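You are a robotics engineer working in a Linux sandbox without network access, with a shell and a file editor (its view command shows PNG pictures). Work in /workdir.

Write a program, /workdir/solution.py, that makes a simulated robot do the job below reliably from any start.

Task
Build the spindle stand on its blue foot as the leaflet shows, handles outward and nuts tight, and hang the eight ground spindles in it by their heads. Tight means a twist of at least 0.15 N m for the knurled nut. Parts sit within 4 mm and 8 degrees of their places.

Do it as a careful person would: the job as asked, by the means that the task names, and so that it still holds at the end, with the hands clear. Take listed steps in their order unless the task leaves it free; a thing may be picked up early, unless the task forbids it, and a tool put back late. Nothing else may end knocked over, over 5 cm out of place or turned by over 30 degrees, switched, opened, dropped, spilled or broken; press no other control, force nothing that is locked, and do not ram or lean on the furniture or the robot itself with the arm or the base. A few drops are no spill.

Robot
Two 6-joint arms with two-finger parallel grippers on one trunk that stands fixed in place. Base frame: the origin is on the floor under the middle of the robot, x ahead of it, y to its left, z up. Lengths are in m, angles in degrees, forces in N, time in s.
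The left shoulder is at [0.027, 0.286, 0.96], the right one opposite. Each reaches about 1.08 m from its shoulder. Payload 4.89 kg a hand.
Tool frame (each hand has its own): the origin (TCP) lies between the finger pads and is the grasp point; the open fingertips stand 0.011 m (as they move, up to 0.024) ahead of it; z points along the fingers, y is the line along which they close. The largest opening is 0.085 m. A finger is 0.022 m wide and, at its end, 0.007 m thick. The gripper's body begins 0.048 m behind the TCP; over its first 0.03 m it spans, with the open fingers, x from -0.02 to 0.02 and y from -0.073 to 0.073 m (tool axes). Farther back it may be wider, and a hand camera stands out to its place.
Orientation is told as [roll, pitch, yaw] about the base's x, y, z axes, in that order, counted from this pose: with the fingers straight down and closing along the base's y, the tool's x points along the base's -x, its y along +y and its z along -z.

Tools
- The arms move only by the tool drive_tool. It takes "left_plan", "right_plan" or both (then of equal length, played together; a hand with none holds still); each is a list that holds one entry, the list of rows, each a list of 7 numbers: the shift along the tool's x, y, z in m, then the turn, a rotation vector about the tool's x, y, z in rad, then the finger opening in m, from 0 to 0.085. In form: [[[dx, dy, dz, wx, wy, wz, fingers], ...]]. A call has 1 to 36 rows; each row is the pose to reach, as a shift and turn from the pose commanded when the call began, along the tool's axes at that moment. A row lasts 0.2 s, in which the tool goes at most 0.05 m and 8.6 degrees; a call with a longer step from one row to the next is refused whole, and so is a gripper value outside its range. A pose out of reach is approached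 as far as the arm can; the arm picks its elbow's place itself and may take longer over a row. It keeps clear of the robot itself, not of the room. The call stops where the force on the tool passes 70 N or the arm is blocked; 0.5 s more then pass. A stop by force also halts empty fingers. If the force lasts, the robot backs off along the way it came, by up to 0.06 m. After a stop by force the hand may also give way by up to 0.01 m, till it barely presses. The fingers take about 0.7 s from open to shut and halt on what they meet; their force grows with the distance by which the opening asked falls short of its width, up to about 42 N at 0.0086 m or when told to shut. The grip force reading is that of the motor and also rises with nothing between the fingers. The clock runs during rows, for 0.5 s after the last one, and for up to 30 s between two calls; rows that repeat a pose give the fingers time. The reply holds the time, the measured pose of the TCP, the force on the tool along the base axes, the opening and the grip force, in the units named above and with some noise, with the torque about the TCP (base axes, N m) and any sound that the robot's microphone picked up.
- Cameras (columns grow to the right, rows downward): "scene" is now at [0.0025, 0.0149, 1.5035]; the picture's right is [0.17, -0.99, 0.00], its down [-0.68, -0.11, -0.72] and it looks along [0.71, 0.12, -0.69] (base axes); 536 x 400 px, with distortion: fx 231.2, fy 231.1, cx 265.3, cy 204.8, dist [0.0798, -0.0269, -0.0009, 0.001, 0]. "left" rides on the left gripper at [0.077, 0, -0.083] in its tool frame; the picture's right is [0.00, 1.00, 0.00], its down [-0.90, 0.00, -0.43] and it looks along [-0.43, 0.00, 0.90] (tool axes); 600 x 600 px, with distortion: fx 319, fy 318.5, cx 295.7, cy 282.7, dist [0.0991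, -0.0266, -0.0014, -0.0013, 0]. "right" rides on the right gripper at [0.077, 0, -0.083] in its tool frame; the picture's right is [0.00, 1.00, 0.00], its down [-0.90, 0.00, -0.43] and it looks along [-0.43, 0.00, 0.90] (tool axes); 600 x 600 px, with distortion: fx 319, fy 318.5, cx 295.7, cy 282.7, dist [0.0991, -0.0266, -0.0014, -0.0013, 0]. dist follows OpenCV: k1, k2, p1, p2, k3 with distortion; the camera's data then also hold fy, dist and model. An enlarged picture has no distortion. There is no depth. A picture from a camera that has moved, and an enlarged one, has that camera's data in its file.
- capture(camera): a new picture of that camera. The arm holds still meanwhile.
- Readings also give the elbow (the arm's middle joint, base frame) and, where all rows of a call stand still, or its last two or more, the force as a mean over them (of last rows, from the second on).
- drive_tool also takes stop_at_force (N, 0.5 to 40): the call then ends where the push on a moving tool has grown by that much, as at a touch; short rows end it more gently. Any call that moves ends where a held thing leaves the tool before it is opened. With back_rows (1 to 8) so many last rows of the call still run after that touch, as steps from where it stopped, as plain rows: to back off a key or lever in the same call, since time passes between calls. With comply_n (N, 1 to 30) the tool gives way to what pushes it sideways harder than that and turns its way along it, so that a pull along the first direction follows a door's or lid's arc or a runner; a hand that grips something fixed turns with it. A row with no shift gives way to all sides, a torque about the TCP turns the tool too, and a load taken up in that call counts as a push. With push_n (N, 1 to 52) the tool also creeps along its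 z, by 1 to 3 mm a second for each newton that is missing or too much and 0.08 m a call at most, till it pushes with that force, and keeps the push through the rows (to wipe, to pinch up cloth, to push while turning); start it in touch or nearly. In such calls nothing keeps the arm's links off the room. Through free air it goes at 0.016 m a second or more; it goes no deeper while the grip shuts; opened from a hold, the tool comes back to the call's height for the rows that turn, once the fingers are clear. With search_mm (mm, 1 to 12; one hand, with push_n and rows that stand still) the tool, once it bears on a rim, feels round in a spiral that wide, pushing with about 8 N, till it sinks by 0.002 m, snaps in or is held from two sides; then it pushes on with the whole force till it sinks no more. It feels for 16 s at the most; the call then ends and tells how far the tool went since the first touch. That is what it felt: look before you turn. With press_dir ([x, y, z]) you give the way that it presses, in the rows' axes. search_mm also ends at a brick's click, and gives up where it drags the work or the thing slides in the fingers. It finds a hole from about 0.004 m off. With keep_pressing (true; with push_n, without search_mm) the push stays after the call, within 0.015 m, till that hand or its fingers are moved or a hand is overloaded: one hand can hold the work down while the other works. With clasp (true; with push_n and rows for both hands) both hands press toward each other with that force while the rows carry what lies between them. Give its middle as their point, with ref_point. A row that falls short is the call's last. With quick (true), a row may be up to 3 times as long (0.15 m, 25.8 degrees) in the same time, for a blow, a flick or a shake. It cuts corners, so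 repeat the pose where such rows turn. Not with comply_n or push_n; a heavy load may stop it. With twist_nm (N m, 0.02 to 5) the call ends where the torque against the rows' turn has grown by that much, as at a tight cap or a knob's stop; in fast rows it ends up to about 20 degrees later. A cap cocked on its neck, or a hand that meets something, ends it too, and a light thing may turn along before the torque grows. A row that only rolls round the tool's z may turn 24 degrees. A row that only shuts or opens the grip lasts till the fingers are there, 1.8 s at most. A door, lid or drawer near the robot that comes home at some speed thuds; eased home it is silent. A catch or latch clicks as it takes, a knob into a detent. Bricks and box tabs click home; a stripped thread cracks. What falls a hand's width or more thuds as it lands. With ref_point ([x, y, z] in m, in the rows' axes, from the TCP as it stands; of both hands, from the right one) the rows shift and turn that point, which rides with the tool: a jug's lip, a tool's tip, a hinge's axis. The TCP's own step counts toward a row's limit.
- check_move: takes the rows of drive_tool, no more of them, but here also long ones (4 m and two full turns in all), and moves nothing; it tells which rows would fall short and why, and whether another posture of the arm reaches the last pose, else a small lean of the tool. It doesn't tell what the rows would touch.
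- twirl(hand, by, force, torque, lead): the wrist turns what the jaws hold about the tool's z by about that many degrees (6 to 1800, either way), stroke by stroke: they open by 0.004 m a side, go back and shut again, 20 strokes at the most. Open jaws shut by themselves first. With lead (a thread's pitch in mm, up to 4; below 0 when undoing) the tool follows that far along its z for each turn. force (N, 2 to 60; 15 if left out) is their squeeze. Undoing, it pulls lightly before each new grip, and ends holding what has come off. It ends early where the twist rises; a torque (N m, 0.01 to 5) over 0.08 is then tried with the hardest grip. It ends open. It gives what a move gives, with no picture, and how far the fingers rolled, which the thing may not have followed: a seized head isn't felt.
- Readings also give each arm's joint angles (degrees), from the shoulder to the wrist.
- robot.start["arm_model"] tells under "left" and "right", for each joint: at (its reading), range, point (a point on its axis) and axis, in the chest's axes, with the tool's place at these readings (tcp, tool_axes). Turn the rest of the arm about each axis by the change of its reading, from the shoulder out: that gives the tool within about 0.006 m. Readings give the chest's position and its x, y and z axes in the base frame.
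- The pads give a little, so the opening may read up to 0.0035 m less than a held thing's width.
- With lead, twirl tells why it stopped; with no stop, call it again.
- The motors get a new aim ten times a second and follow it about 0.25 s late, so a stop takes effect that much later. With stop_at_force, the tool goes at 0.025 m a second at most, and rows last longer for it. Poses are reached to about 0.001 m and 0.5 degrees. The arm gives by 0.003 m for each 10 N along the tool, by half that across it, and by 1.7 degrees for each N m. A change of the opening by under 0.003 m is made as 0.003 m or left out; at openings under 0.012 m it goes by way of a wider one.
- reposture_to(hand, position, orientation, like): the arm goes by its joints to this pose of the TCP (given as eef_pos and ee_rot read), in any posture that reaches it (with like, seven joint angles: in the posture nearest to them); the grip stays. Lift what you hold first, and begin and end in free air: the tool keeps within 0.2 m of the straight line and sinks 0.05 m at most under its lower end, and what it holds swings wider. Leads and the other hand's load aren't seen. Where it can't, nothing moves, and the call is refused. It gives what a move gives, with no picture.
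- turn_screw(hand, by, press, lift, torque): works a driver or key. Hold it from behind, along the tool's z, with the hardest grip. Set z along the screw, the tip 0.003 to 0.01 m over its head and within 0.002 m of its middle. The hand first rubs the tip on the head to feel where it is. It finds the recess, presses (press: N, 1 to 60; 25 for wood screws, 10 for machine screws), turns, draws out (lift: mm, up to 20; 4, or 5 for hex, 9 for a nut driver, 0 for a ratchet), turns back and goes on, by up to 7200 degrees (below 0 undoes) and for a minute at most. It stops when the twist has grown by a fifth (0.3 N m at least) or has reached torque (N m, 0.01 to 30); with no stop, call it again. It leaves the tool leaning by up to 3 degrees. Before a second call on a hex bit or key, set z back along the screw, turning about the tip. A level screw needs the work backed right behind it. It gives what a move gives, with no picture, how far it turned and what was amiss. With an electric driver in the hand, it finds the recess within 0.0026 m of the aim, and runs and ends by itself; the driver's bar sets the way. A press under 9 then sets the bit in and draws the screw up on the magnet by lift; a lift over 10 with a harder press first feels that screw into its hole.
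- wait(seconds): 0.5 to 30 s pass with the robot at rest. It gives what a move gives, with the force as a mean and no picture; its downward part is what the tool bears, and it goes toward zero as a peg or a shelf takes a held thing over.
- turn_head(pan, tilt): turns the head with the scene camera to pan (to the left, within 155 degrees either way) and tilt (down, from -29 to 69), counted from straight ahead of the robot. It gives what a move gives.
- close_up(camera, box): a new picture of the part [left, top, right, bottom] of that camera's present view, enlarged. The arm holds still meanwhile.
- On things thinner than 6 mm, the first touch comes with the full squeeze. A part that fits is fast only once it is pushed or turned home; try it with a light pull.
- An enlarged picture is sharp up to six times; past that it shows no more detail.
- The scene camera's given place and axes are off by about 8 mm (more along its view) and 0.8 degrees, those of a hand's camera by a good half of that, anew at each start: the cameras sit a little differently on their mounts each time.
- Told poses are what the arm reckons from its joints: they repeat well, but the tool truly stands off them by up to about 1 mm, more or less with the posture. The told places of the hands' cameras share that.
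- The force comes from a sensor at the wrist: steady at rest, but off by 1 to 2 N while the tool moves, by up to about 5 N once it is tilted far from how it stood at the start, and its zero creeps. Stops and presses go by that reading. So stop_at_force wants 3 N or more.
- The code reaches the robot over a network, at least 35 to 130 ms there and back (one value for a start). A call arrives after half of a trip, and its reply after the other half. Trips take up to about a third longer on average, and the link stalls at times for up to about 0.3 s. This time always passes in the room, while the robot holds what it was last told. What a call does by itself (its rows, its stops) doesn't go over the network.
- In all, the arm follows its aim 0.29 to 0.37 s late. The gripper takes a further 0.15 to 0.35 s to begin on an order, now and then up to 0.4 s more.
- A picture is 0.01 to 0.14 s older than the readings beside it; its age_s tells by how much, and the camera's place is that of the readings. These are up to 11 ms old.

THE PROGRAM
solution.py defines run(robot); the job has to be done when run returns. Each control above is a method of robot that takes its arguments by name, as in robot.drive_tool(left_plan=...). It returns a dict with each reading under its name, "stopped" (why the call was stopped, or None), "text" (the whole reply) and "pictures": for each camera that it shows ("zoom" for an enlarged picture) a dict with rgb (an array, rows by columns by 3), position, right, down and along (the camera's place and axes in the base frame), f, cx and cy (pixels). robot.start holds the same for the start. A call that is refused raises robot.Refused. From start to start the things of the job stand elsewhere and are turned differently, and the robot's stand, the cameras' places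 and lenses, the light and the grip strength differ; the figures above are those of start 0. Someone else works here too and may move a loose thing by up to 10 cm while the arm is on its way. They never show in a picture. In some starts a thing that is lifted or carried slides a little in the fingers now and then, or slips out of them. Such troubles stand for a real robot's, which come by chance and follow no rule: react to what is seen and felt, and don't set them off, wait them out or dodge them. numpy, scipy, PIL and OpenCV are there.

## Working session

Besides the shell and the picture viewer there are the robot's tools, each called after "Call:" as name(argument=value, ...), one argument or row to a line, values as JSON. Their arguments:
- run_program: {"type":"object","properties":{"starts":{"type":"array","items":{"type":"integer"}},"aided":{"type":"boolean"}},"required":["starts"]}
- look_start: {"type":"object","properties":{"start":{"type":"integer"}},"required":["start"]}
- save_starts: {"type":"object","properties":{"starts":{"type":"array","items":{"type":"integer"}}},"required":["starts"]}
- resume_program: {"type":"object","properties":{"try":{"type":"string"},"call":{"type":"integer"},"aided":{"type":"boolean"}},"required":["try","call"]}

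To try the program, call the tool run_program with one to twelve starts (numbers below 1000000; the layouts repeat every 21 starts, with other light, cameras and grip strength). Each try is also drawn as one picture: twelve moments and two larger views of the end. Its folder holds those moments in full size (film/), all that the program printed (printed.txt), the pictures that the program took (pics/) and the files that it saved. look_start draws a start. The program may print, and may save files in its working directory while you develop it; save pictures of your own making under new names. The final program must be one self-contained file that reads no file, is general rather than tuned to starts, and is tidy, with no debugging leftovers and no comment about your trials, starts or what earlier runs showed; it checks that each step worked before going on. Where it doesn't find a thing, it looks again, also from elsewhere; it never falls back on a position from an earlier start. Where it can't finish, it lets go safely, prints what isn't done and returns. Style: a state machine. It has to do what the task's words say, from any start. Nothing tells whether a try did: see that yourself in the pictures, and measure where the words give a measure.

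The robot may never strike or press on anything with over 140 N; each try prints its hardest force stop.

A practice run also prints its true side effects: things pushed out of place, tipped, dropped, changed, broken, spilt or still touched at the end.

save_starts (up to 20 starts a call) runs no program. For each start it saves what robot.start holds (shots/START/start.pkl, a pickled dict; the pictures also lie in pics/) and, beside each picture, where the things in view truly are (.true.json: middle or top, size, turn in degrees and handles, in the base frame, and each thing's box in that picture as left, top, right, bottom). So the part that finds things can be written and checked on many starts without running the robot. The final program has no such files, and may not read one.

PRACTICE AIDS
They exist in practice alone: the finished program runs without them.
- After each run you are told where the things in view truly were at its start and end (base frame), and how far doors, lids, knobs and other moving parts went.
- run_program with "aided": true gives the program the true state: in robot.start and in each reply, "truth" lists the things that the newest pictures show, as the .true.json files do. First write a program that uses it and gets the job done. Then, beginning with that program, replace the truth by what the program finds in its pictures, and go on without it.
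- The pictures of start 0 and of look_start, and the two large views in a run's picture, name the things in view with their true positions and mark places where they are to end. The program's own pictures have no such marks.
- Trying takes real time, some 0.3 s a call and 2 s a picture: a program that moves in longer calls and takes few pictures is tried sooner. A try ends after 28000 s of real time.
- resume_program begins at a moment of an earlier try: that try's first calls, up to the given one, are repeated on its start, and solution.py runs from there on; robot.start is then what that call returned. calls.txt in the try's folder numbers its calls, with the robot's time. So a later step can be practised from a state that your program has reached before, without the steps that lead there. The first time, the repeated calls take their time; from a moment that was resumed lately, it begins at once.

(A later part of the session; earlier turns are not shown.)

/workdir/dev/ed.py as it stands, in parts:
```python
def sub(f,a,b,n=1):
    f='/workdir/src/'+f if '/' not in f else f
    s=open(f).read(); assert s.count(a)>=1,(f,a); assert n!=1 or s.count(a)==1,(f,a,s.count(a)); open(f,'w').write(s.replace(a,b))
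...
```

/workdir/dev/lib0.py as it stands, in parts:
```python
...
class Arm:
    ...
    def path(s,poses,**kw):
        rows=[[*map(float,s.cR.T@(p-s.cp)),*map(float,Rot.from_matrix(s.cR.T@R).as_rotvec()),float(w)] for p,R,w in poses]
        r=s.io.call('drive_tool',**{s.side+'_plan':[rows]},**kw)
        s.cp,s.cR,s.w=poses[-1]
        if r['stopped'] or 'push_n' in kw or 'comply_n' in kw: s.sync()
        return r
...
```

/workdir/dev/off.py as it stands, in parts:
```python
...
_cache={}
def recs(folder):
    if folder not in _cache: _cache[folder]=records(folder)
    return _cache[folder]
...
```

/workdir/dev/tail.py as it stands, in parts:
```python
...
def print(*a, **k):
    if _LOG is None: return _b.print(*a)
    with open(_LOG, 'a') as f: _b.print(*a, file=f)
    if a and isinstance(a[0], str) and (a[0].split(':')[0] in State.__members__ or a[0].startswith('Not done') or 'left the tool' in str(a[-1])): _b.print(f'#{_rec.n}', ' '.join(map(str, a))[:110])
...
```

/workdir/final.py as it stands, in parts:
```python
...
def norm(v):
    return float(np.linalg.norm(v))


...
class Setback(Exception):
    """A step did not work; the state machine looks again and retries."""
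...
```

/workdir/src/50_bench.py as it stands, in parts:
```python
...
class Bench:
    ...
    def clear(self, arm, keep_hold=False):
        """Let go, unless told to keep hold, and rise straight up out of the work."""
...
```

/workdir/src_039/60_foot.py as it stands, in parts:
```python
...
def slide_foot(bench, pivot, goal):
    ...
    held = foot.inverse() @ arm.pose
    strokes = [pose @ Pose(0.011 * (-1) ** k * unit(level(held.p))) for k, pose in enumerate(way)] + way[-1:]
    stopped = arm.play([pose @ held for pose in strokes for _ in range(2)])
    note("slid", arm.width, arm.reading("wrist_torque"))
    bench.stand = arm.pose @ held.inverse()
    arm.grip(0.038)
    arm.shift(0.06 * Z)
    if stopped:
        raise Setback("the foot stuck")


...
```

View /workdir/pics/m.png

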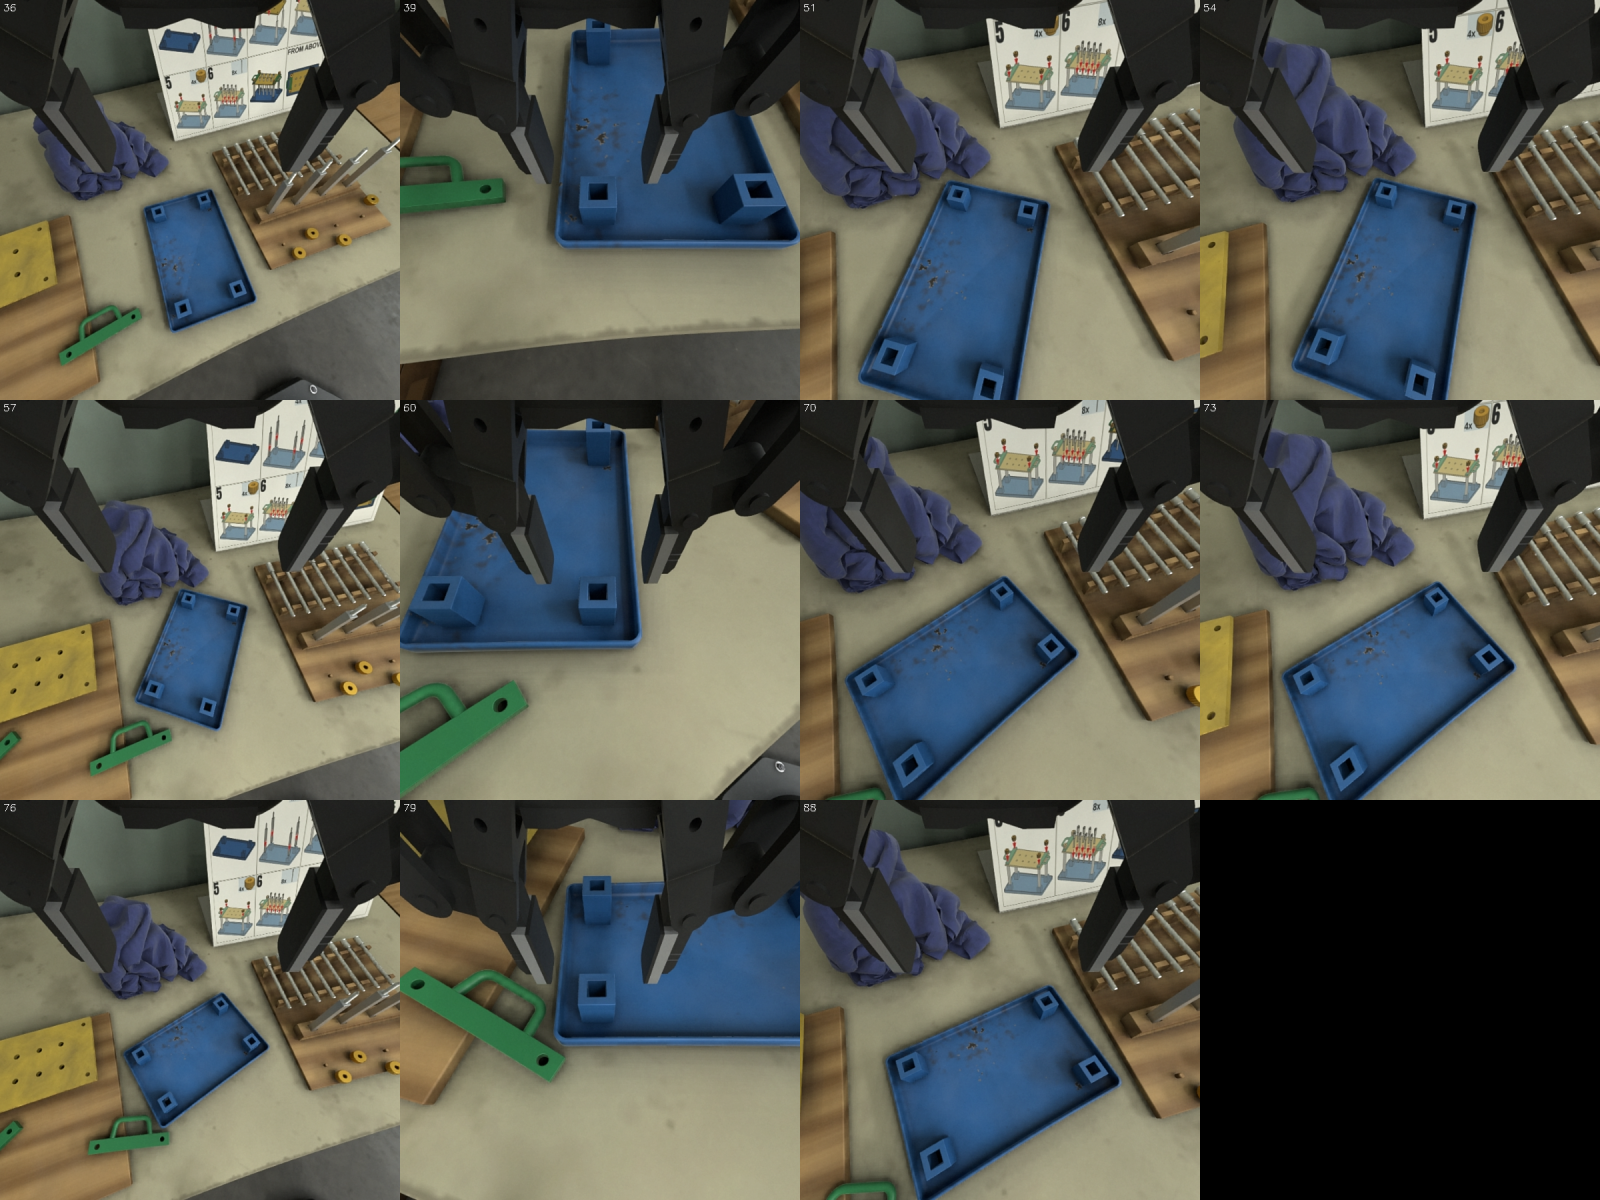

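```bash
cd /workdir && cat > /tmp/e.py <<'EOF'
exec(open('dev/ed.py').read())
sub('60_foot.py','''raise Setback("the foot stuck")''','''raise Setback(f"the foot did not get all the way: {stopped}")''')
EOF
python3 /tmp/e.py && dev/build.sh dev/all.py && cat > dev/sumup.py <<'EOF'
"""per try: last true places of nuts, twist readings at the tightening stops, setbacks"""
exec(open('dev/off.py').read())
import re
for f in sorted(glob.glob(f'runs/{sys.argv[1]}_start*'),key=lambda s:int(s.split('start')[1])):
    f=os.path.basename(f); R=recs(f); tw=[]; nuts={}; fmax=0
    for k,name,kw,r in R:
        if 'twist_nm' in kw and r.get('stopped'):
            m=re.search(r'grew by ([\d.]+)',r['stopped']); tw.append((kw['twist_nm'],m.group(1) if m else r['stopped'][:60], round(abs(r['left_wrist_torque'][2]),3)))
        for s in ('left','right'):
            if s+'_force' in r: fmax=max(fmax,float(np.linalg.norm(r[s+'_force'])))
    for k,name,kw,r in R[-40:]:
        for t in r.get('truth') or []:
            if 'nut' in t['name'] and r.get('pictures'): nuts[tuple(np.round(t['centre'][:2],2))]=(t['centre'][2],t['tilt'])
    _b.print(f,'twist',tw,'nuts',sorted(set(nuts.values())),len(nuts),'fmax %.0f'%fmax)
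    _cache.clear()
EOF
python3 dev/sumup.py 039 | head -3
```

```text
039_start127 twist [(0.26, 'stopped in row 9 (left hand): the torque grew by the amount ', 0.08), (0.26, 'stopped in row 16 (left hand): the torque grew by the amount', 0.06), (0.17, 'stopped in row 10 (left hand): the torque grew by the amount', 0.07), (0.17, 'stopped in row 3 (left hand): the torque grew by the amount ', 0.0)] nuts [] 0 fmax 14
039_start131 twist [(0.26, 'stopped in row 19 (left hand): the torque grew by the amount', 0.01), (0.26, 'stopped in row 17 (left hand): the torque grew by the amount', 0.13), (0.26, 'stopped in row 16 (left hand): the torque grew by the amount', 0.15), (0.26, 'stopped in row 18 (left hand): the torque grew by the amount', 0.16)] nuts [] 0 fmax 9
039_start132 twist [(0.26, 'stopped in row 14 (left hand): the torque grew by the amount', 0.07), (0.26, 'stopped in row 11 (left hand): the torque grew by the amount', 0.1), (0.26, 'stopped in row 23 (left hand): the torque grew by the amount', 0.07), (0.26, 'stopped in row 14 (left hand): the torque grew by the amount', 0.11)] nuts [] 0 fmax 6
```

Call:
run_program(
  starts=[327,328,329,330,331,332,333,334,335,336,337,338],
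  aided=true,
)

```text
start 327: the program ran to its end; ended at 1948 s after 809 calls; force stops 0; side effects: none; picture: runs/044_start327/film.png
truly, at the start (base frame, m): stand foot middle [0.711, 0.136, 0.757], turned 14.0 degrees; hole plate middle [0.804, 0.453, 0.775], turned -86.0 degrees; lifting handle middle [0.594, 0.546, 0.754], turned 14.0 degrees; lifting handle middle [0.658, 0.401, 0.754], turned 136.0 degrees; stand leg middle [0.651, -0.092, 0.83], turned -80.0 degrees; stand leg middle [0.661, -0.151, 0.83], turned -80.0 degrees; stand leg middle [0.671, -0.21, 0.83], turned -80.0 degrees; stand leg middle [0.681, -0.269, 0.83], turned -80.0 degrees; ground spindle middle [0.766, -0.05, 0.772], turned -80.0 degrees; ground spindle middle [0.771, -0.081, 0.772], turned -80.0 degrees; ground spindle middle [0.777, -0.113, 0.772], turned -80.0 degrees; ground spindle middle [0.782, -0.145, 0.772], turned -80.0 degrees; ground spindle middle [0.787, -0.176, 0.772], turned -80.0 degrees; ground spindle middle [0.793, -0.208, 0.772], turned -80.0 degrees; ground spindle middle [0.798, -0.239, 0.772], turned -80.0 degrees; ground spindle middle [0.803, -0.271, 0.772], turned -80.0 degrees
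truly, at the end (base frame, m): stand foot middle [0.66, 0.137, 0.757], turned 98.0 degrees; hole plate middle [0.66, 0.138, 0.877], turned -82.0 degrees; lifting handle middle [0.675, 0.028, 0.884], turned -82.0 degrees; lifting handle middle [0.645, 0.247, 0.884], turned 98.0 degrees; stand leg middle [0.696, 0.238, 0.824], turned 7.0 degrees; stand leg middle [0.597, 0.224, 0.824], turned 7.0 degrees; stand leg middle [0.624, 0.036, 0.824], turned -84.0 degrees; ground spindle middle [0.674, 0.195, 0.836], turned -7.0 degrees; ground spindle middle [0.679, 0.159, 0.836], turned 1.0 degrees; ground spindle middle [0.685, 0.123, 0.836], turned 5.0 degrees; ground spindle middle [0.689, 0.087, 0.836], turned 7.0 degrees; ground spindle middle [0.63, 0.188, 0.836], turned 4.0 degrees; ground spindle middle [0.636, 0.153, 0.836], turned 0.0 degrees; ground spindle middle [0.641, 0.117, 0.836], turned 5.0 degrees; ground spindle middle [0.646, 0.082, 0.836], turned 4.0 degrees; knurled nut middle [0.696, 0.238, 0.897], turned 166.0 degrees
#211 FETCH_HANDLE: the handle is no longer where it was
#350 #350 the left arm was stopped: stopped in row 7 (left hand): the held thing left the tool; the commanded pose 
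#350 SET_NUT: the left arm was stopped: stopped in row 7 (left hand): the held thing left the tool; the commanded p

start 328: the program ran to its end; ended at 2138 s after 918 calls; force stops 0; side effects: none; picture: runs/044_start328/film.png
truly, at the start (base frame, m): stand foot middle [0.838, 0.186, 0.757], turned -176.0 degrees; hole plate middle [0.926, 0.584, 0.775], turned -92.0 degrees; lifting handle middle [0.694, 0.574, 0.754], turned 166.0 degrees; lifting handle middle [0.807, 0.477, 0.754], turned 10.0 degrees; stand leg middle [0.765, 0.01, 0.83], turned -90.0 degrees; stand leg middle [0.765, -0.05, 0.83], turned -90.0 degrees; stand leg middle [0.765, -0.11, 0.83], turned -90.0 degrees; stand leg middle [0.765, -0.17, 0.83], turned -90.0 degrees; ground spindle middle [0.885, 0.032, 0.772], turned -90.0 degrees; ground spindle middle [0.885, 0.0, 0.772], turned -90.0 degrees; ground spindle middle [0.885, -0.032, 0.772], turned -90.0 degrees; ground spindle middle [0.885, -0.064, 0.772], turned -90.0 degrees; ground spindle middle [0.885, -0.096, 0.772], turned -90.0 degrees; ground spindle middle [0.885, -0.128, 0.772], turned -90.0 degrees; ground spindle middle [0.885, -0.16, 0.772], turned -90.0 degrees; ground spindle middle [0.885, -0.192, 0.772], turned -90.0 degrees
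truly, at the end (base frame, m): stand foot middle [0.761, 0.252, 0.757], turned -90.0 degrees; hole plate middle [0.761, 0.251, 0.877], turned -90.0 degrees; lifting handle middle [0.76, 0.141, 0.884], turned -90.0 degrees; lifting handle middle [0.761, 0.362, 0.884], turned 90.0 degrees; stand leg middle [0.811, 0.346, 0.824], turned -2.0 degrees; stand leg middle [0.711, 0.347, 0.824], turned -2.0 degrees; stand leg middle [0.711, 0.157, 0.824], turned -91.0 degrees; ground spindle middle [0.783, 0.305, 0.836], turned 8.0 degrees; ground spindle middle [0.783, 0.269, 0.836], turned 6.0 degrees; ground spindle middle [0.783, 0.233, 0.836], turned 8.0 degrees; ground spindle middle [0.783, 0.198, 0.836], turned 12.0 degrees; ground spindle middle [0.739, 0.306, 0.836], turned 60.0 degrees; ground spindle middle [0.739, 0.27, 0.836], turned 10.0 degrees; ground spindle middle [0.738, 0.233, 0.836], turned 12.0 degrees; ground spindle middle [0.739, 0.197, 0.836], turned 8.0 degrees; knurled nut middle [0.811, 0.346, 0.897], turned -114.0 degrees
#168 SEAT_LEG: the leg sticks in its socket
#734 #734 the right arm was stopped: stopped in row 5 (right hand): the held thing left the tool; the commanded pos
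#734 PASS_SPINDLE: the right arm was stopped: stopped in row 5 (right hand): the held thing left the tool; the comm

start 329: the program ran to its end; ended at 2284 s after 1005 calls; force stops 0; side effects: none; picture: runs/044_start329/film.png
truly, at the start (base frame, m): stand foot middle [0.743, 0.229, 0.757], turned -84.0 degrees; hole plate middle [0.9, 0.576, 0.775], turned -85.0 degrees; lifting handle middle [0.723, 0.653, 0.754], turned 51.0 degrees; lifting handle middle [0.811, 0.493, 0.754], turned 172.0 degrees; stand leg middle [0.708, 0.023, 0.83], turned -96.0 degrees; stand leg middle [0.702, -0.037, 0.83], turned -96.0 degrees; stand leg middle [0.696, -0.097, 0.83], turned -96.0 degrees; stand leg middle [0.69, -0.156, 0.83], turned -96.0 degrees; ground spindle middle [0.829, 0.032, 0.772], turned -96.0 degrees; ground spindle middle [0.826, 0.001, 0.772], turned -96.0 degrees; ground spindle middle [0.823, -0.031, 0.772], turned -96.0 degrees; ground spindle middle [0.82, -0.063, 0.772], turned -96.0 degrees; ground spindle middle [0.816, -0.095, 0.772], turned -96.0 degrees; ground spindle middle [0.813, -0.127, 0.772], turned -96.0 degrees; ground spindle middle [0.81, -0.159, 0.772], turned -96.0 degrees; ground spindle middle [0.807, -0.19, 0.772], turned -96.0 degrees
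truly, at the end (base frame, m): stand foot middle [0.752, 0.243, 0.757], turned -90.0 degrees; hole plate middle [0.752, 0.243, 0.877], turned -90.0 degrees; lifting handle middle [0.752, 0.132, 0.884], turned -90.0 degrees; lifting handle middle [0.752, 0.353, 0.884], turned 90.0 degrees; stand leg middle [0.802, 0.337, 0.824], turned 0.0 degrees; stand leg middle [0.702, 0.338, 0.824], turned -1.0 degrees; stand leg middle [0.702, 0.148, 0.824], turned -91.0 degrees; ground spindle middle [0.773, 0.297, 0.836], turned 2.0 degrees; ground spindle middle [0.774, 0.261, 0.836], turned 8.0 degrees; ground spindle middle [0.774, 0.225, 0.836], turned 3.0 degrees; ground spindle middle [0.775, 0.189, 0.836], turned 9.0 degrees; ground spindle middle [0.73, 0.297, 0.836], turned 5.0 degrees; ground spindle middle [0.731, 0.26, 0.836], turned 102.0 degrees; ground spindle middle [0.73, 0.225, 0.836], turned -2.0 degrees; ground spindle middle [0.731, 0.189, 0.836], turned 13.0 degrees; knurled nut middle [0.802, 0.337, 0.897], turned 111.0 degrees
#276 #276 the left arm was stopped: stopped in row 6 (left hand): the held thing left the tool; the commanded pose 
#276 SET_NUT: the left arm was stopped: stopped in row 6 (left hand): the held thing left the tool; the commanded p
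#414 FETCH_NUT: the nut has left the hand
#449 FETCH_NUT: the nut is no longer where it was
#804    [804 drive_tool] heard: thud | stopped in row 7 (left hand): the held thing left the tool; the commanded po
#804 #804 the left arm was stopped: stopped in row 7 (left hand): the held thing left the tool; the commanded pose 
#804 HANG_SPINDLE: the left arm was stopped: stopped in row 7 (left hand): the held thing left the tool; the comman

start 330: the program ran to its end; ended at 1926 s after 795 calls; force stops 0; side effects: none; picture: runs/044_start330/film.png
truly, at the start (base frame, m): stand foot middle [0.715, 0.264, 0.757], turned 109.0 degrees; hole plate middle [0.886, 0.594, 0.775], turned -86.0 degrees; lifting handle middle [0.735, 0.697, 0.754], turned -59.0 degrees; lifting handle middle [0.719, 0.509, 0.754], turned 169.0 degrees; stand leg middle [0.726, 0.047, 0.83], turned -92.0 degrees; stand leg middle [0.724, -0.013, 0.83], turned -92.0 degrees; stand leg middle [0.722, -0.073, 0.83], turned -92.0 degrees; stand leg middle [0.72, -0.133, 0.83], turned -92.0 degrees; ground spindle middle [0.847, 0.065, 0.772], turned -92.0 degrees; ground spindle middle [0.845, 0.033, 0.772], turned -92.0 degrees; ground spindle middle [0.844, 0.001, 0.772], turned -92.0 degrees; ground spindle middle [0.843, -0.031, 0.772], turned -92.0 degrees; ground spindle middle [0.842, -0.063, 0.772], turned -92.0 degrees; ground spindle middle [0.841, -0.095, 0.772], turned -92.0 degrees; ground spindle middle [0.84, -0.127, 0.772], turned -92.0 degrees; ground spindle middle [0.839, -0.159, 0.772], turned -92.0 degrees
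truly, at the end (base frame, m): stand foot middle [0.762, 0.272, 0.757], turned 89.0 degrees; hole plate middle [0.763, 0.271, 0.877], turned -91.0 degrees; lifting handle middle [0.762, 0.161, 0.884], turned -90.0 degrees; lifting handle middle [0.764, 0.382, 0.884], turned 90.0 degrees; stand leg middle [0.813, 0.366, 0.824], turned -2.0 degrees; stand leg middle [0.714, 0.367, 0.824], turned -2.0 degrees; stand leg middle [0.711, 0.177, 0.824], turned -93.0 degrees; ground spindle middle [0.786, 0.325, 0.836], turned 2.0 degrees; ground spindle middle [0.784, 0.29, 0.836], turned 0.0 degrees; ground spindle middle [0.784, 0.254, 0.836], turned 7.0 degrees; ground spindle middle [0.785, 0.217, 0.836], turned 1.0 degrees; ground spindle middle [0.742, 0.326, 0.836], turned 1.0 degrees; ground spindle middle [0.74, 0.29, 0.836], turned 1.0 degrees; ground spindle middle [0.741, 0.253, 0.836], turned 0.0 degrees; ground spindle middle [0.741, 0.217, 0.836], turned 0.0 degrees; knurled nut middle [0.813, 0.366, 0.897], turned -11.0 degrees

start 331: the program ran to its end; ended at 1904 s after 795 calls; force stops 0; side effects: none; picture: runs/044_start331/film.png
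truly, at the start (base frame, m): stand foot middle [0.816, 0.163, 0.757], turned -87.0 degrees; hole plate middle [0.905, 0.515, 0.775], turned -79.0 degrees; lifting handle middle [0.751, 0.615, 0.754], turned 132.0 degrees; lifting handle middle [0.814, 0.407, 0.754], turned -154.0 degrees; stand leg middle [0.788, -0.038, 0.83], turned -96.0 degrees; stand leg middle [0.783, -0.098, 0.83], turned -96.0 degrees; stand leg middle [0.777, -0.158, 0.83], turned -96.0 degrees; stand leg middle [0.771, -0.217, 0.83], turned -96.0 degrees; ground spindle middle [0.91, -0.028, 0.772], turned -96.0 degrees; ground spindle middle [0.907, -0.06, 0.772], turned -96.0 degrees; ground spindle middle [0.904, -0.092, 0.772], turned -96.0 degrees; ground spindle middle [0.901, -0.124, 0.772], turned -96.0 degrees; ground spindle middle [0.897, -0.156, 0.772], turned -96.0 degrees; ground spindle middle [0.894, -0.188, 0.772], turned -96.0 degrees; ground spindle middle [0.891, -0.219, 0.772], turned -96.0 degrees; ground spindle middle [0.888, -0.251, 0.772], turned -96.0 degrees
truly, at the end (base frame, m): stand foot middle [0.741, 0.182, 0.757], turned -90.0 degrees; hole plate middle [0.741, 0.182, 0.877], turned -90.0 degrees; lifting handle middle [0.742, 0.072, 0.884], turned -90.0 degrees; lifting handle middle [0.741, 0.292, 0.884], turned 90.0 degrees; stand leg middle [0.791, 0.277, 0.824], turned -1.0 degrees; stand leg middle [0.791, 0.087, 0.824], turned -2.0 degrees; stand leg middle [0.691, 0.277, 0.824], turned -2.0 degrees; stand leg middle [0.691, 0.087, 0.824], turned -92.0 degrees; ground spindle middle [0.763, 0.236, 0.836], turned -5.0 degrees; ground spindle middle [0.764, 0.2, 0.836], turned 0.0 degrees; ground spindle middle [0.763, 0.165, 0.836], turned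 1.0 degrees; ground spindle middle [0.764, 0.128, 0.836], turned 0.0 degrees; ground spindle middle [0.719, 0.235, 0.836], turned -2.0 degrees; ground spindle middle [0.719, 0.2, 0.836], turned -2.0 degrees; ground spindle middle [0.72, 0.165, 0.836], turned -2.0 degrees; ground spindle middle [0.72, 0.128, 0.836], turned -3.0 degrees

start 332: the program ran to its end; ended at 1958 s after 864 calls; force stops 0; side effects: none; picture: runs/044_start332/film.png
truly, at the start (base frame, m): stand foot middle [0.69, 0.083, 0.757], turned 167.0 degrees; hole plate middle [0.803, 0.461, 0.775], turned -98.0 degrees; lifting handle middle [0.674, 0.535, 0.754], turned 171.0 degrees; lifting handle middle [0.654, 0.344, 0.754], turned 166.0 degrees; stand leg middle [0.676, -0.099, 0.83], turned -88.0 degrees; stand leg middle [0.678, -0.159, 0.83], turned -88.0 degrees; stand leg middle [0.681, -0.219, 0.83], turned -88.0 degrees; stand leg middle [0.683, -0.279, 0.83], turned -88.0 degrees; ground spindle middle [0.795, -0.072, 0.772], turned -88.0 degrees; ground spindle middle [0.796, -0.104, 0.772], turned -88.0 degrees; ground spindle middle [0.797, -0.136, 0.772], turned -88.0 degrees; ground spindle middle [0.799, -0.168, 0.772], turned -88.0 degrees; ground spindle middle [0.8, -0.2, 0.772], turned -88.0 degrees; ground spindle middle [0.801, -0.232, 0.772], turned -88.0 degrees; ground spindle middle [0.803, -0.264, 0.772], turned -88.0 degrees; ground spindle middle [0.804, -0.296, 0.772], turned -88.0 degrees
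truly, at the end (base frame, m): stand foot middle [0.677, 0.112, 0.757], turned 93.0 degrees; hole plate middle [0.677, 0.111, 0.877], turned -88.0 degrees; lifting handle middle [0.671, 0.222, 0.884], turned 92.0 degrees; lifting handle middle [0.682, 0.001, 0.884], turned -88.0 degrees; stand leg middle [0.723, 0.209, 0.824], turned 1.0 degrees; stand leg middle [0.731, 0.019, 0.824], turned 1.0 degrees; stand leg middle [0.623, 0.205, 0.824], turned 1.0 degrees; stand leg middle [0.631, 0.015, 0.824], turned -89.0 degrees; ground spindle middle [0.697, 0.166, 0.836], turned -7.0 degrees; ground spindle middle [0.699, 0.131, 0.836], turned -5.0 degrees; ground spindle middle [0.7, 0.095, 0.836], turned -10.0 degrees; ground spindle middle [0.7, 0.059, 0.836], turned -4.0 degrees; ground spindle middle [0.652, 0.164, 0.836], turned 6.0 degrees; ground spindle middle [0.653, 0.129, 0.836], turned -7.0 degrees; ground spindle middle [0.656, 0.093, 0.836], turned -7.0 degrees; ground spindle middle [0.658, 0.057, 0.836], turned -6.0 degrees
#303 TURN_NUT: the nut is no longer where it was

start 333: the program ran to its end; ended at 1995 s after 842 calls; force stops 0; side effects: none; picture: runs/044_start333/film.png
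truly, at the start (base frame, m): stand foot middle [0.848, 0.126, 0.757], turned 87.0 degrees; hole plate middle [0.884, 0.431, 0.775], turned -86.0 degrees; lifting handle middle [0.76, 0.561, 0.754], turned 3.0 degrees; lifting handle middle [0.764, 0.416, 0.754], turned 129.0 degrees; stand leg middle [0.761, -0.078, 0.83], turned -87.0 degrees; stand leg middle [0.764, -0.138, 0.83], turned -87.0 degrees; stand leg middle [0.767, -0.198, 0.83], turned -87.0 degrees; stand leg middle [0.77, -0.258, 0.83], turned -87.0 degrees; ground spindle middle [0.88, -0.05, 0.772], turned -87.0 degrees; ground spindle middle [0.882, -0.082, 0.772], turned -87.0 degrees; ground spindle middle [0.883, -0.114, 0.772], turned -87.0 degrees; ground spindle middle [0.885, -0.146, 0.772], turned -87.0 degrees; ground spindle middle [0.886, -0.178, 0.772], turned -87.0 degrees; ground spindle middle [0.888, -0.21, 0.772], turned -87.0 degrees; ground spindle middle [0.889, -0.242, 0.772], turned -87.0 degrees; ground spindle middle [0.89, -0.274, 0.772], turned -87.0 degrees
truly, at the end (base frame, m): stand foot middle [0.745, 0.13, 0.757], turned 90.0 degrees; hole plate middle [0.746, 0.131, 0.877], turned -90.0 degrees; lifting handle middle [0.745, 0.241, 0.884], turned 91.0 degrees; lifting handle middle [0.746, 0.02, 0.884], turned -90.0 degrees; stand leg middle [0.795, 0.225, 0.824], turned -1.0 degrees; stand leg middle [0.795, 0.036, 0.824], turned 0.0 degrees; stand leg middle [0.695, 0.225, 0.824], turned 0.0 degrees; stand leg middle [0.695, 0.035, 0.824], turned -92.0 degrees; ground spindle middle [0.768, 0.185, 0.836], turned -4.0 degrees; ground spindle middle [0.767, 0.149, 0.836], turned -6.0 degrees; ground spindle middle [0.768, 0.113, 0.836], turned 0.0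 degrees; ground spindle middle [0.768, 0.077, 0.836], turned 0.0 degrees; ground spindle middle [0.724, 0.185, 0.836], turned 0.0 degrees; ground spindle middle [0.724, 0.149, 0.836], turned -2.0 degrees; ground spindle middle [0.724, 0.113, 0.836], turned -4.0 degrees; ground spindle middle [0.724, 0.077, 0.836], turned -5.0 degrees
#295 FETCH_HANDLE: the handle is no longer where it was

start 334: the program ran to its end; ended at 2744 s after 1297 calls; force stops 0; side effects: none; picture: runs/044_start334/film.png
truly, at the start (base frame, m): stand foot middle [0.83, 0.175, 0.757], turned 9.0 degrees; hole plate middle [0.964, 0.551, 0.775], turned -86.0 degrees; lifting handle middle [0.803, 0.599, 0.754], turned -81.0 degrees; lifting handle middle [0.867, 0.447, 0.754], turned 5.0 degrees; stand leg middle [0.793, -0.048, 0.83], turned -90.0 degrees; stand leg middle [0.793, -0.108, 0.83], turned -90.0 degrees; stand leg middle [0.792, -0.168, 0.83], turned -90.0 degrees; stand leg middle [0.792, -0.228, 0.83], turned -90.0 degrees; ground spindle middle [0.913, -0.026, 0.772], turned -90.0 degrees; ground spindle middle [0.913, -0.058, 0.772], turned -90.0 degrees; ground spindle middle [0.913, -0.09, 0.772], turned -90.0 degrees; ground spindle middle [0.913, -0.122, 0.772], turned -90.0 degrees; ground spindle middle [0.912, -0.154, 0.772], turned -90.0 degrees; ground spindle middle [0.912, -0.186, 0.772], turned -90.0 degrees; ground spindle middle [0.912, -0.218, 0.772], turned -90.0 degrees; ground spindle middle [0.912, -0.25, 0.772], turned -90.0 degrees
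truly, at the end (base frame, m): stand foot middle [0.741, 0.2, 0.757], turned 90.0 degrees; hole plate middle [0.741, 0.201, 0.877], turned -89.0 degrees; lifting handle middle [0.742, 0.09, 0.884], turned -89.0 degrees; lifting handle middle [0.741, 0.311, 0.884], turned 91.0 degrees; stand leg middle [0.791, 0.295, 0.824], turned 0.0 degrees; stand leg middle [0.691, 0.295, 0.824], turned 88.0 degrees; stand leg middle [0.691, 0.105, 0.824], turned -91.0 degrees; ground spindle middle [0.763, 0.255, 0.836], turned 1.0 degrees; ground spindle middle [0.764, 0.218, 0.836], turned -2.0 degrees; ground spindle middle [0.764, 0.183, 0.836], turned 6.0 degrees; ground spindle middle [0.764, 0.146, 0.836], turned -6.0 degrees; ground spindle middle [0.719, 0.254, 0.836], turned -4.0 degrees; ground spindle middle [0.72, 0.218, 0.836], turned -2.0 degrees; ground spindle middle [0.72, 0.183, 0.836], turned -1.0 degrees; ground spindle middle [0.719, 0.146, 0.836], turned -8.0 degrees; knurled nut middle [0.791, 0.295, 0.897], turned 32.0 degrees
#129 #129 the left arm was stopped: stopped in row 18 (left hand): the held thing left the tool; the commanded pose
#129 SEAT_LEG: the left arm was stopped: stopped in row 18 (left hand): the held thing left the tool; the commanded
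#224 #224 the left arm was stopped: stopped in row 6 (left hand): the held thing left the tool; the commanded pose 
#224 SEAT_LEG: the left arm was stopped: stopped in row 6 (left hand): the held thing left the tool; the commanded 
#331 SEAT_LEG: the leg sticks in its socket
#354 SEAT_LEG: the leg sticks in its socket
#414 PICK_UP_LEG: the leg has left the hand
#812 FETCH_NUT: the nut is no longer where it was
#943 #943 the left arm was stopped: stopped in row 7 (left hand): the held thing left the tool; the commanded pose 
#943 SET_NUT: the left arm was stopped: stopped in row 7 (left hand): the held thing left the tool; the commanded p

start 335: the program ran to its end; ended at 1935 s after 789 calls; force stops 0; side effects: none; picture: runs/044_start335/film.png
truly, at the start (base frame, m): stand foot middle [0.753, 0.111, 0.757], turned -151.0 degrees; hole plate middle [0.835, 0.467, 0.775], turned -84.0 degrees; lifting handle middle [0.676, 0.521, 0.754], turned -118.0 degrees; lifting handle middle [0.7, 0.354, 0.754], turned -41.0 degrees; stand leg middle [0.723, -0.09, 0.83], turned -88.0 degrees; stand leg middle [0.725, -0.15, 0.83], turned -88.0 degrees; stand leg middle [0.727, -0.21, 0.83], turned -88.0 degrees; stand leg middle [0.729, -0.27, 0.83], turned -88.0 degrees; ground spindle middle [0.842, -0.064, 0.772], turned -88.0 degrees; ground spindle middle [0.843, -0.096, 0.772], turned -88.0 degrees; ground spindle middle [0.844, -0.128, 0.772], turned -88.0 degrees; ground spindle middle [0.845, -0.16, 0.772], turned -88.0 degrees; ground spindle middle [0.846, -0.192, 0.772], turned -88.0 degrees; ground spindle middle [0.848, -0.224, 0.772], turned -88.0 degrees; ground spindle middle [0.849, -0.256, 0.772], turned -88.0 degrees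; ground spindle middle [0.85, -0.288, 0.772], turned -88.0 degrees
truly, at the end (base frame, m): stand foot middle [0.713, 0.138, 0.757], turned -90.0 degrees; hole plate middle [0.713, 0.137, 0.877], turned -89.0 degrees; lifting handle middle [0.714, 0.026, 0.884], turned -90.0 degrees; lifting handle middle [0.712, 0.248, 0.884], turned 91.0 degrees; stand leg middle [0.763, 0.233, 0.824], turned -1.0 degrees; stand leg middle [0.764, 0.043, 0.824], turned 0.0 degrees; stand leg middle [0.663, 0.232, 0.824], turned 0.0 degrees; stand leg middle [0.664, 0.043, 0.824], turned -92.0 degrees; ground spindle middle [0.735, 0.192, 0.836], turned 2.0 degrees; ground spindle middle [0.736, 0.155, 0.836], turned 0.0 degrees; ground spindle middle [0.736, 0.12, 0.836], turned 1.0 degrees; ground spindle middle [0.736, 0.083, 0.836], turned 0.0 degrees; ground spindle middle [0.691, 0.191, 0.836], turned 0.0 degrees; ground spindle middle [0.691, 0.155, 0.836], turned 2.0 degrees; ground spindle middle [0.692, 0.119, 0.836], turned -1.0 degrees; ground spindle middle [0.692, 0.083, 0.836], turned -1.0 degrees

start 336: the program ran to its end; ended at 1970 s after 808 calls; force stops 0; side effects: none; picture: runs/044_start336/film.png
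truly, at the start (base frame, m): stand foot middle [0.812, 0.118, 0.757], turned -110.0 degrees; hole plate middle [0.883, 0.45, 0.775], turned -84.0 degrees; lifting handle middle [0.703, 0.542, 0.754], turned -136.0 degrees; lifting handle middle [0.737, 0.363, 0.754], turned -84.0 degrees; stand leg middle [0.77, -0.094, 0.83], turned -89.0 degrees; stand leg middle [0.772, -0.154, 0.83], turned -89.0 degrees; stand leg middle [0.773, -0.214, 0.83], turned -89.0 degrees; stand leg middle [0.775, -0.274, 0.83], turned -89.0 degrees; ground spindle middle [0.89, -0.069, 0.772], turned -89.0 degrees; ground spindle middle [0.89, -0.101, 0.772], turned -89.0 degrees; ground spindle middle [0.891, -0.133, 0.772], turned -89.0 degrees; ground spindle middle [0.892, -0.165, 0.772], turned -89.0 degrees; ground spindle middle [0.893, -0.197, 0.772], turned -89.0 degrees; ground spindle middle [0.893, -0.229, 0.772], turned -89.0 degrees; ground spindle middle [0.894, -0.261, 0.772], turned -89.0 degrees; ground spindle middle [0.895, -0.293, 0.772], turned -89.0 degrees
truly, at the end (base frame, m): stand foot middle [0.74, 0.126, 0.757], turned -90.0 degrees; hole plate middle [0.739, 0.126, 0.877], turned -90.0 degrees; lifting handle middle [0.739, 0.236, 0.884], turned 90.0 degrees; lifting handle middle [0.739, 0.015, 0.884], turned -90.0 degrees; stand leg middle [0.789, 0.221, 0.824], turned 0.0 degrees; stand leg middle [0.79, 0.031, 0.824], turned -1.0 degrees; stand leg middle [0.69, 0.22, 0.824], turned 0.0 degrees; stand leg middle [0.69, 0.031, 0.824], turned -91.0 degrees; ground spindle middle [0.762, 0.179, 0.836], turned -15.0 degrees; ground spindle middle [0.761, 0.143, 0.836], turned 1.0 degrees; ground spindle middle [0.762, 0.108, 0.836], turned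 0.0 degrees; ground spindle middle [0.762, 0.072, 0.836], turned 0.0 degrees; ground spindle middle [0.718, 0.18, 0.836], turned 2.0 degrees; ground spindle middle [0.718, 0.144, 0.836], turned 1.0 degrees; ground spindle middle [0.717, 0.108, 0.836], turned 7.0 degrees; ground spindle middle [0.717, 0.072, 0.836], turned -1.0 degrees
#233 FETCH_HANDLE: the handle is no longer where it was

start 337: the program ran to its end; ended at 1921 s after 820 calls; force stops 0; side effects: none; picture: runs/044_start337/film.png
truly, at the start (base frame, m): stand foot middle [0.782, 0.113, 0.757], turned 154.0 degrees; hole plate middle [0.846, 0.438, 0.775], turned -86.0 degrees; lifting handle middle [0.637, 0.563, 0.754], turned -140.0 degrees; lifting handle middle [0.714, 0.402, 0.754], turned -82.0 degrees; stand leg middle [0.715, -0.09, 0.83], turned -90.0 degrees; stand leg middle [0.715, -0.15, 0.83], turned -90.0 degrees; stand leg middle [0.715, -0.21, 0.83], turned -90.0 degrees; stand leg middle [0.715, -0.27, 0.83], turned -90.0 degrees; ground spindle middle [0.835, -0.068, 0.772], turned -90.0 degrees; ground spindle middle [0.835, -0.1, 0.772], turned -90.0 degrees; ground spindle middle [0.835, -0.132, 0.772], turned -90.0 degrees; ground spindle middle [0.835, -0.164, 0.772], turned -90.0 degrees; ground spindle middle [0.835, -0.196, 0.772], turned -90.0 degrees; ground spindle middle [0.835, -0.228, 0.772], turned -90.0 degrees; ground spindle middle [0.835, -0.26, 0.772], turned -90.0 degrees; ground spindle middle [0.835, -0.292, 0.772], turned -90.0 degrees
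truly, at the end (base frame, m): stand foot middle [0.718, 0.125, 0.757], turned 90.0 degrees; hole plate middle [0.718, 0.125, 0.877], turned -90.0 degrees; lifting handle middle [0.717, 0.235, 0.884], turned 90.0 degrees; lifting handle middle [0.719, 0.015, 0.884], turned -90.0 degrees; stand leg middle [0.767, 0.22, 0.824], turned -1.0 degrees; stand leg middle [0.768, 0.03, 0.824], turned -1.0 degrees; stand leg middle [0.667, 0.22, 0.824], turned -2.0 degrees; stand leg middle [0.668, 0.03, 0.824], turned -92.0 degrees; ground spindle middle [0.74, 0.179, 0.836], turned 11.0 degrees; ground spindle middle [0.741, 0.143, 0.836], turned 12.0 degrees; ground spindle middle [0.741, 0.106, 0.836], turned 10.0 degrees; ground spindle middle [0.741, 0.071, 0.836], turned 11.0 degrees; ground spindle middle [0.697, 0.179, 0.836], turned -9.0 degrees; ground spindle middle [0.697, 0.143, 0.836], turned 11.0 degrees; ground spindle middle [0.697, 0.107, 0.836], turned -11.0 degrees; ground spindle middle [0.697, 0.07, 0.836], turned -12.0 degrees

start 338: the program ran to its end; ended at 2028 s after 829 calls; force stops 0; side effects: none; picture: runs/044_start338/film.png
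truly, at the start (base frame, m): stand foot middle [0.805, 0.167, 0.757], turned 117.0 degrees; hole plate middle [0.881, 0.471, 0.775], turned -90.0 degrees; lifting handle middle [0.695, 0.621, 0.753], turned 175.0 degrees; lifting handle middle [0.726, 0.401, 0.754], turned -90.0 degrees; stand leg middle [0.794, -0.057, 0.83], turned -93.0 degrees; stand leg middle [0.792, -0.116, 0.83], turned -93.0 degrees; stand leg middle [0.789, -0.176, 0.83], turned -93.0 degrees; stand leg middle [0.786, -0.236, 0.83], turned -93.0 degrees; ground spindle middle [0.915, -0.04, 0.772], turned -93.0 degrees; ground spindle middle [0.914, -0.072, 0.772], turned -93.0 degrees; ground spindle middle [0.912, -0.104, 0.772], turned -93.0 degrees; ground spindle middle [0.911, -0.136, 0.772], turned -93.0 degrees; ground spindle middle [0.909, -0.168, 0.772], turned -93.0 degrees; ground spindle middle [0.908, -0.2, 0.772], turned -93.0 degrees; ground spindle middle [0.906, -0.232, 0.772], turned -93.0 degrees; ground spindle middle [0.905, -0.264, 0.772], turned -93.0 degrees
truly, at the end (base frame, m): stand foot middle [0.745, 0.161, 0.757], turned 90.0 degrees; hole plate middle [0.745, 0.16, 0.877], turned -90.0 degrees; lifting handle middle [0.745, 0.271, 0.884], turned 90.0 degrees; lifting handle middle [0.743, 0.05, 0.884], turned -91.0 degrees; stand leg middle [0.796, 0.255, 0.824], turned -2.0 degrees; stand leg middle [0.794, 0.065, 0.824], turned -2.0 degrees; stand leg middle [0.695, 0.256, 0.824], turned -2.0 degrees; stand leg middle [0.694, 0.066, 0.824], turned -92.0 degrees; ground spindle middle [0.767, 0.214, 0.836], turned -12.0 degrees; ground spindle middle [0.767, 0.178, 0.836], turned -9.0 degrees; ground spindle middle [0.767, 0.142, 0.836], turned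 -10.0 degrees; ground spindle middle [0.767, 0.106, 0.836], turned -8.0 degrees; ground spindle middle [0.723, 0.214, 0.836], turned -12.0 degrees; ground spindle middle [0.723, 0.178, 0.836], turned -9.0 degrees; ground spindle middle [0.723, 0.142, 0.836], turned -9.0 degrees; ground spindle middle [0.723, 0.106, 0.836], turned -12.0 degrees
```

```bash
cd /workdir && sed -i "s/m.group(1) if m else r\['stopped'\]\[:60\]/int(re.search(r'row (\\\\d+)',r['stopped']).group(1))/" dev/sumup.py && python3 dev/sumup.py 044; sed -n '/#145 SEAT_LEG\|== #1[45][0-9] SEAT_LEG/,/== #19/p' runs/044_start328/log.txt | cut -c1-200 | head -50
```

```text
044_start327 twist [(0.26, 11, 0.01), (0.26, 10, 0.04), (0.26, 13, 0.06), (0.26, 12, 0.19)] nuts [] 0 fmax 7
044_start328 twist [(0.26, 7, 0.12), (0.26, 6, 0.04), (0.26, 8, 0.07), (0.26, 18, 0.09)] nuts [] 0 fmax 6
044_start329 twist [(0.26, 17, 0.04), (0.26, 23, 0.15), (0.26, 23, 0.1), (0.26, 13, 0.18)] nuts [] 0 fmax 4
044_start330 twist [(0.26, 18, 0.09), (0.26, 16, 0.18), (0.26, 10, 0.2), (0.26, 7, 0.07)] nuts [] 0 fmax 7
044_start331 twist [(0.26, 15, 0.06), (0.26, 8, 0.13), (0.26, 5, 0.2), (0.26, 15, 0.01)] nuts [(0.897, 0)] 1 fmax 10
044_start332 twist [(0.26, 12, 0.07), (0.26, 25, 0.03), (0.26, 6, 0.01), (0.26, 9, 0.06)] nuts [] 0 fmax 10
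044_start333 twist [(0.26, 30, 0.03), (0.26, 27, 0.09), (0.17, 14, 0.01), (0.26, 12, 0.07)] nuts [] 0 fmax 16
044_start334 twist [(0.26, 5, 0.03), (0.26, 11, 0.01), (0.26, 18, 0.11), (0.26, 9, 0.05)] nuts [(0.897, 0)] 2 fmax 9
044_start335 twist [(0.26, 21, 0.07), (0.26, 9, 0.12), (0.26, 24, 0.1), (0.26, 10, 0.13)] nuts [] 0 fmax 6
044_start336 twist [(0.26, 11, 0.01), (0.26, 5, 0.05), (0.26, 28, 0.08), (0.26, 22, 0.1)] nuts [] 0 fmax 8
044_start337 twist [(0.26, 8, 0.12), (0.26, 16, 0.25), (0.26, 7, 0.27), (0.26, 11, 0.28)] nuts [] 0 fmax 11
044_start338 twist [(0.26, 16, 0.12), (0.26, 13, 0.13), (0.26, 7, 0.15), (0.26, 14, 0.18)] nuts [] 0 fmax 13
== #158 SEAT_LEG t=254 real=266 cpu=21
#161 leg in hand -1.0
#163 hover [0.3255 0.0738 0.    ] 0.9844
#163 leg in hand -1.0
#167 down [ 0.0326 -0.3838 -7.8247] [-0.3 -1.6 -0.8]
#168 the leg sticks in its socket
SEAT_LEG: the leg sticks in its socket
== #168 RECOVER t=268 real=282 cpu=21
#174 foot [0.7594 0.2514 0.7737] -90.0867 0.8839 0.6603
== #176 SEAT_LEG t=292 real=309 cpu=23
#179 leg in hand 0.0
#181 hover [0.5045 2.4336 0.    ] 0.9688
#181 leg in hand -1.0
#186 down [  0.6076  -0.1383 -10.7766] [ 0.8 -1.7  2. ]
   [188 drive_tool] the left tool went since the first touch: [0.003, -0.0002, -0.018] | stopped in row 2 (left hand): it sank and bears again, or is held from two sides; the commanded pose is now the
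#188 home [  1.0789  -0.3455 -29.6491] [-0.2 -1.2  1.6]
#191 seated [-0.016  -0.0179 -0.3707] 0.2133 0.7963
== #191 FETCH_PLATE t=319 real=338 cpu=23
```

```bash
cd /workdir && awk '/== #3[01][0-9] SEAT_LEG/{p=1} p{print} /== #4[2-9][0-9]/{exit}' runs/044_start334/log.txt | cut -c1-180 | head -90
```

```text
== #313 SEAT_LEG t=550 real=529 cpu=75
#316 leg in hand -6.0
#318 hover [ 0.3141 -0.1943  0.    ] 0.8906
#318 leg in hand 0.0
#323 down [-0.3669 -0.422   4.6149] [0.5 1.1 0.4]
#324 touch [ 7.4026 -0.3844  0.0258] 0.7969 1.0
#330 down [ 0.3954  0.2067 -6.7074] [ 1.5  0.9 -1.5]
#331 the leg sticks in its socket
SEAT_LEG: the leg sticks in its socket
== #331 RECOVER t=571 real=551 cpu=76
#337 foot [0.74   0.2004 0.773 ] -89.7696 0.9307 0.7281
== #339 SEAT_LEG t=591 real=571 cpu=77
#342 leg in hand -4.0
#344 hover [0.7231 1.1991 0.    ] 0.8491
#344 leg in hand -6.0
#346 down [0.2281 0.0959 3.8325] [ 0.5  1.4 -0.1]
#347 touch [8.1182 0.1322 0.0092] 0.7969 1.0
#353 down [ 0.5346 -0.0862 -6.992 ] [ 1.2  1.3 -0.9]
#354 the leg sticks in its socket
SEAT_LEG: the leg sticks in its socket
== #354 RECOVER t=608 real=587 cpu=77
#364 rack [ 0.7916 -0.1352  0.7483] 0.0 0.7326
#369 foot [0.7405 0.2016 0.7729] -89.9278 0.8374 0.7193
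#375   sits leg_shape [ 0.1701  0.2925 -0.9771] 0.7593
#375   sits leg_shape [-0.0994  0.1228  0.7021] 0.7963
#375   sits leg_shape [-0.0323  0.1441  0.2594] 0.1389
#375   sits leg_shape [-0.0432  0.0053 -0.5566] 0.1296
#375 review [0, 1] False [] [] [] []
== #375 FETCH_LEG t=648 real=620 cpu=79
#378 legs [ 0.792  -0.136   0.7483] -0.3535 0.4167 [0.4259 0.3704 0.4259 0.9444]
#381 legs [ 0.7918 -0.1362  0.7483] -0.3028 0.4429 [0.1667 0.3333 0.2407 0.8519]
#384 legs [ 0.7912 -0.1363  0.7483] -0.1618 0.4105 [0.4444 0.3148 0.2593 0.6481]
== #384 PICK_UP_LEG t=659 real=633 cpu=84
#396 legs [(array([0.7401, 0.1956, 0.7506]), array([ 0.0002, -0.9999, -0.0122]), np.float64(0.95)), (array([0.9762, 0.2948, 0.7628]), array([-0.3653,  0.8917,  0.2674]), np.float64
#408 legs [(array([0.7398, 0.1951, 0.7513]), array([ 0.0024, -0.9996, -0.0268]), np.float64(0.98)), (array([0.7477, 0.2188, 0.8135]), array([0.1337, 0.0703, 0.9885]), np.float64(0.
#408 lying leg [-0.0198  0.      0.1042] [-0.0011  0.4468 -0.8946]
#414 the leg has left the hand
PICK_UP_LEG: the leg has left the hand
== #414 RECOVER t=717 real=684 cpu=93
#421 rack [ 0.7912 -0.1363  0.7483] 0.0 0.7657
#426 foot [0.7406 0.2015 0.7727] -89.9101 0.8552 0.7368
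#432   sits leg_shape [0.2158 0.3525 0.9167] 0.75
#432   sits leg_shape [-0.014   0.264   0.7112] 0.8148
#432   sits leg_shape [-0.0045  0.0454 -0.2697] 0.1019
#432   sits leg_shape [ 0.0527  0.0674 -0.5524] 0.0741
#432 review [0, 1] False [] [] [] []
== #432 FETCH_LEG t=745 real=705 cpu=94
```

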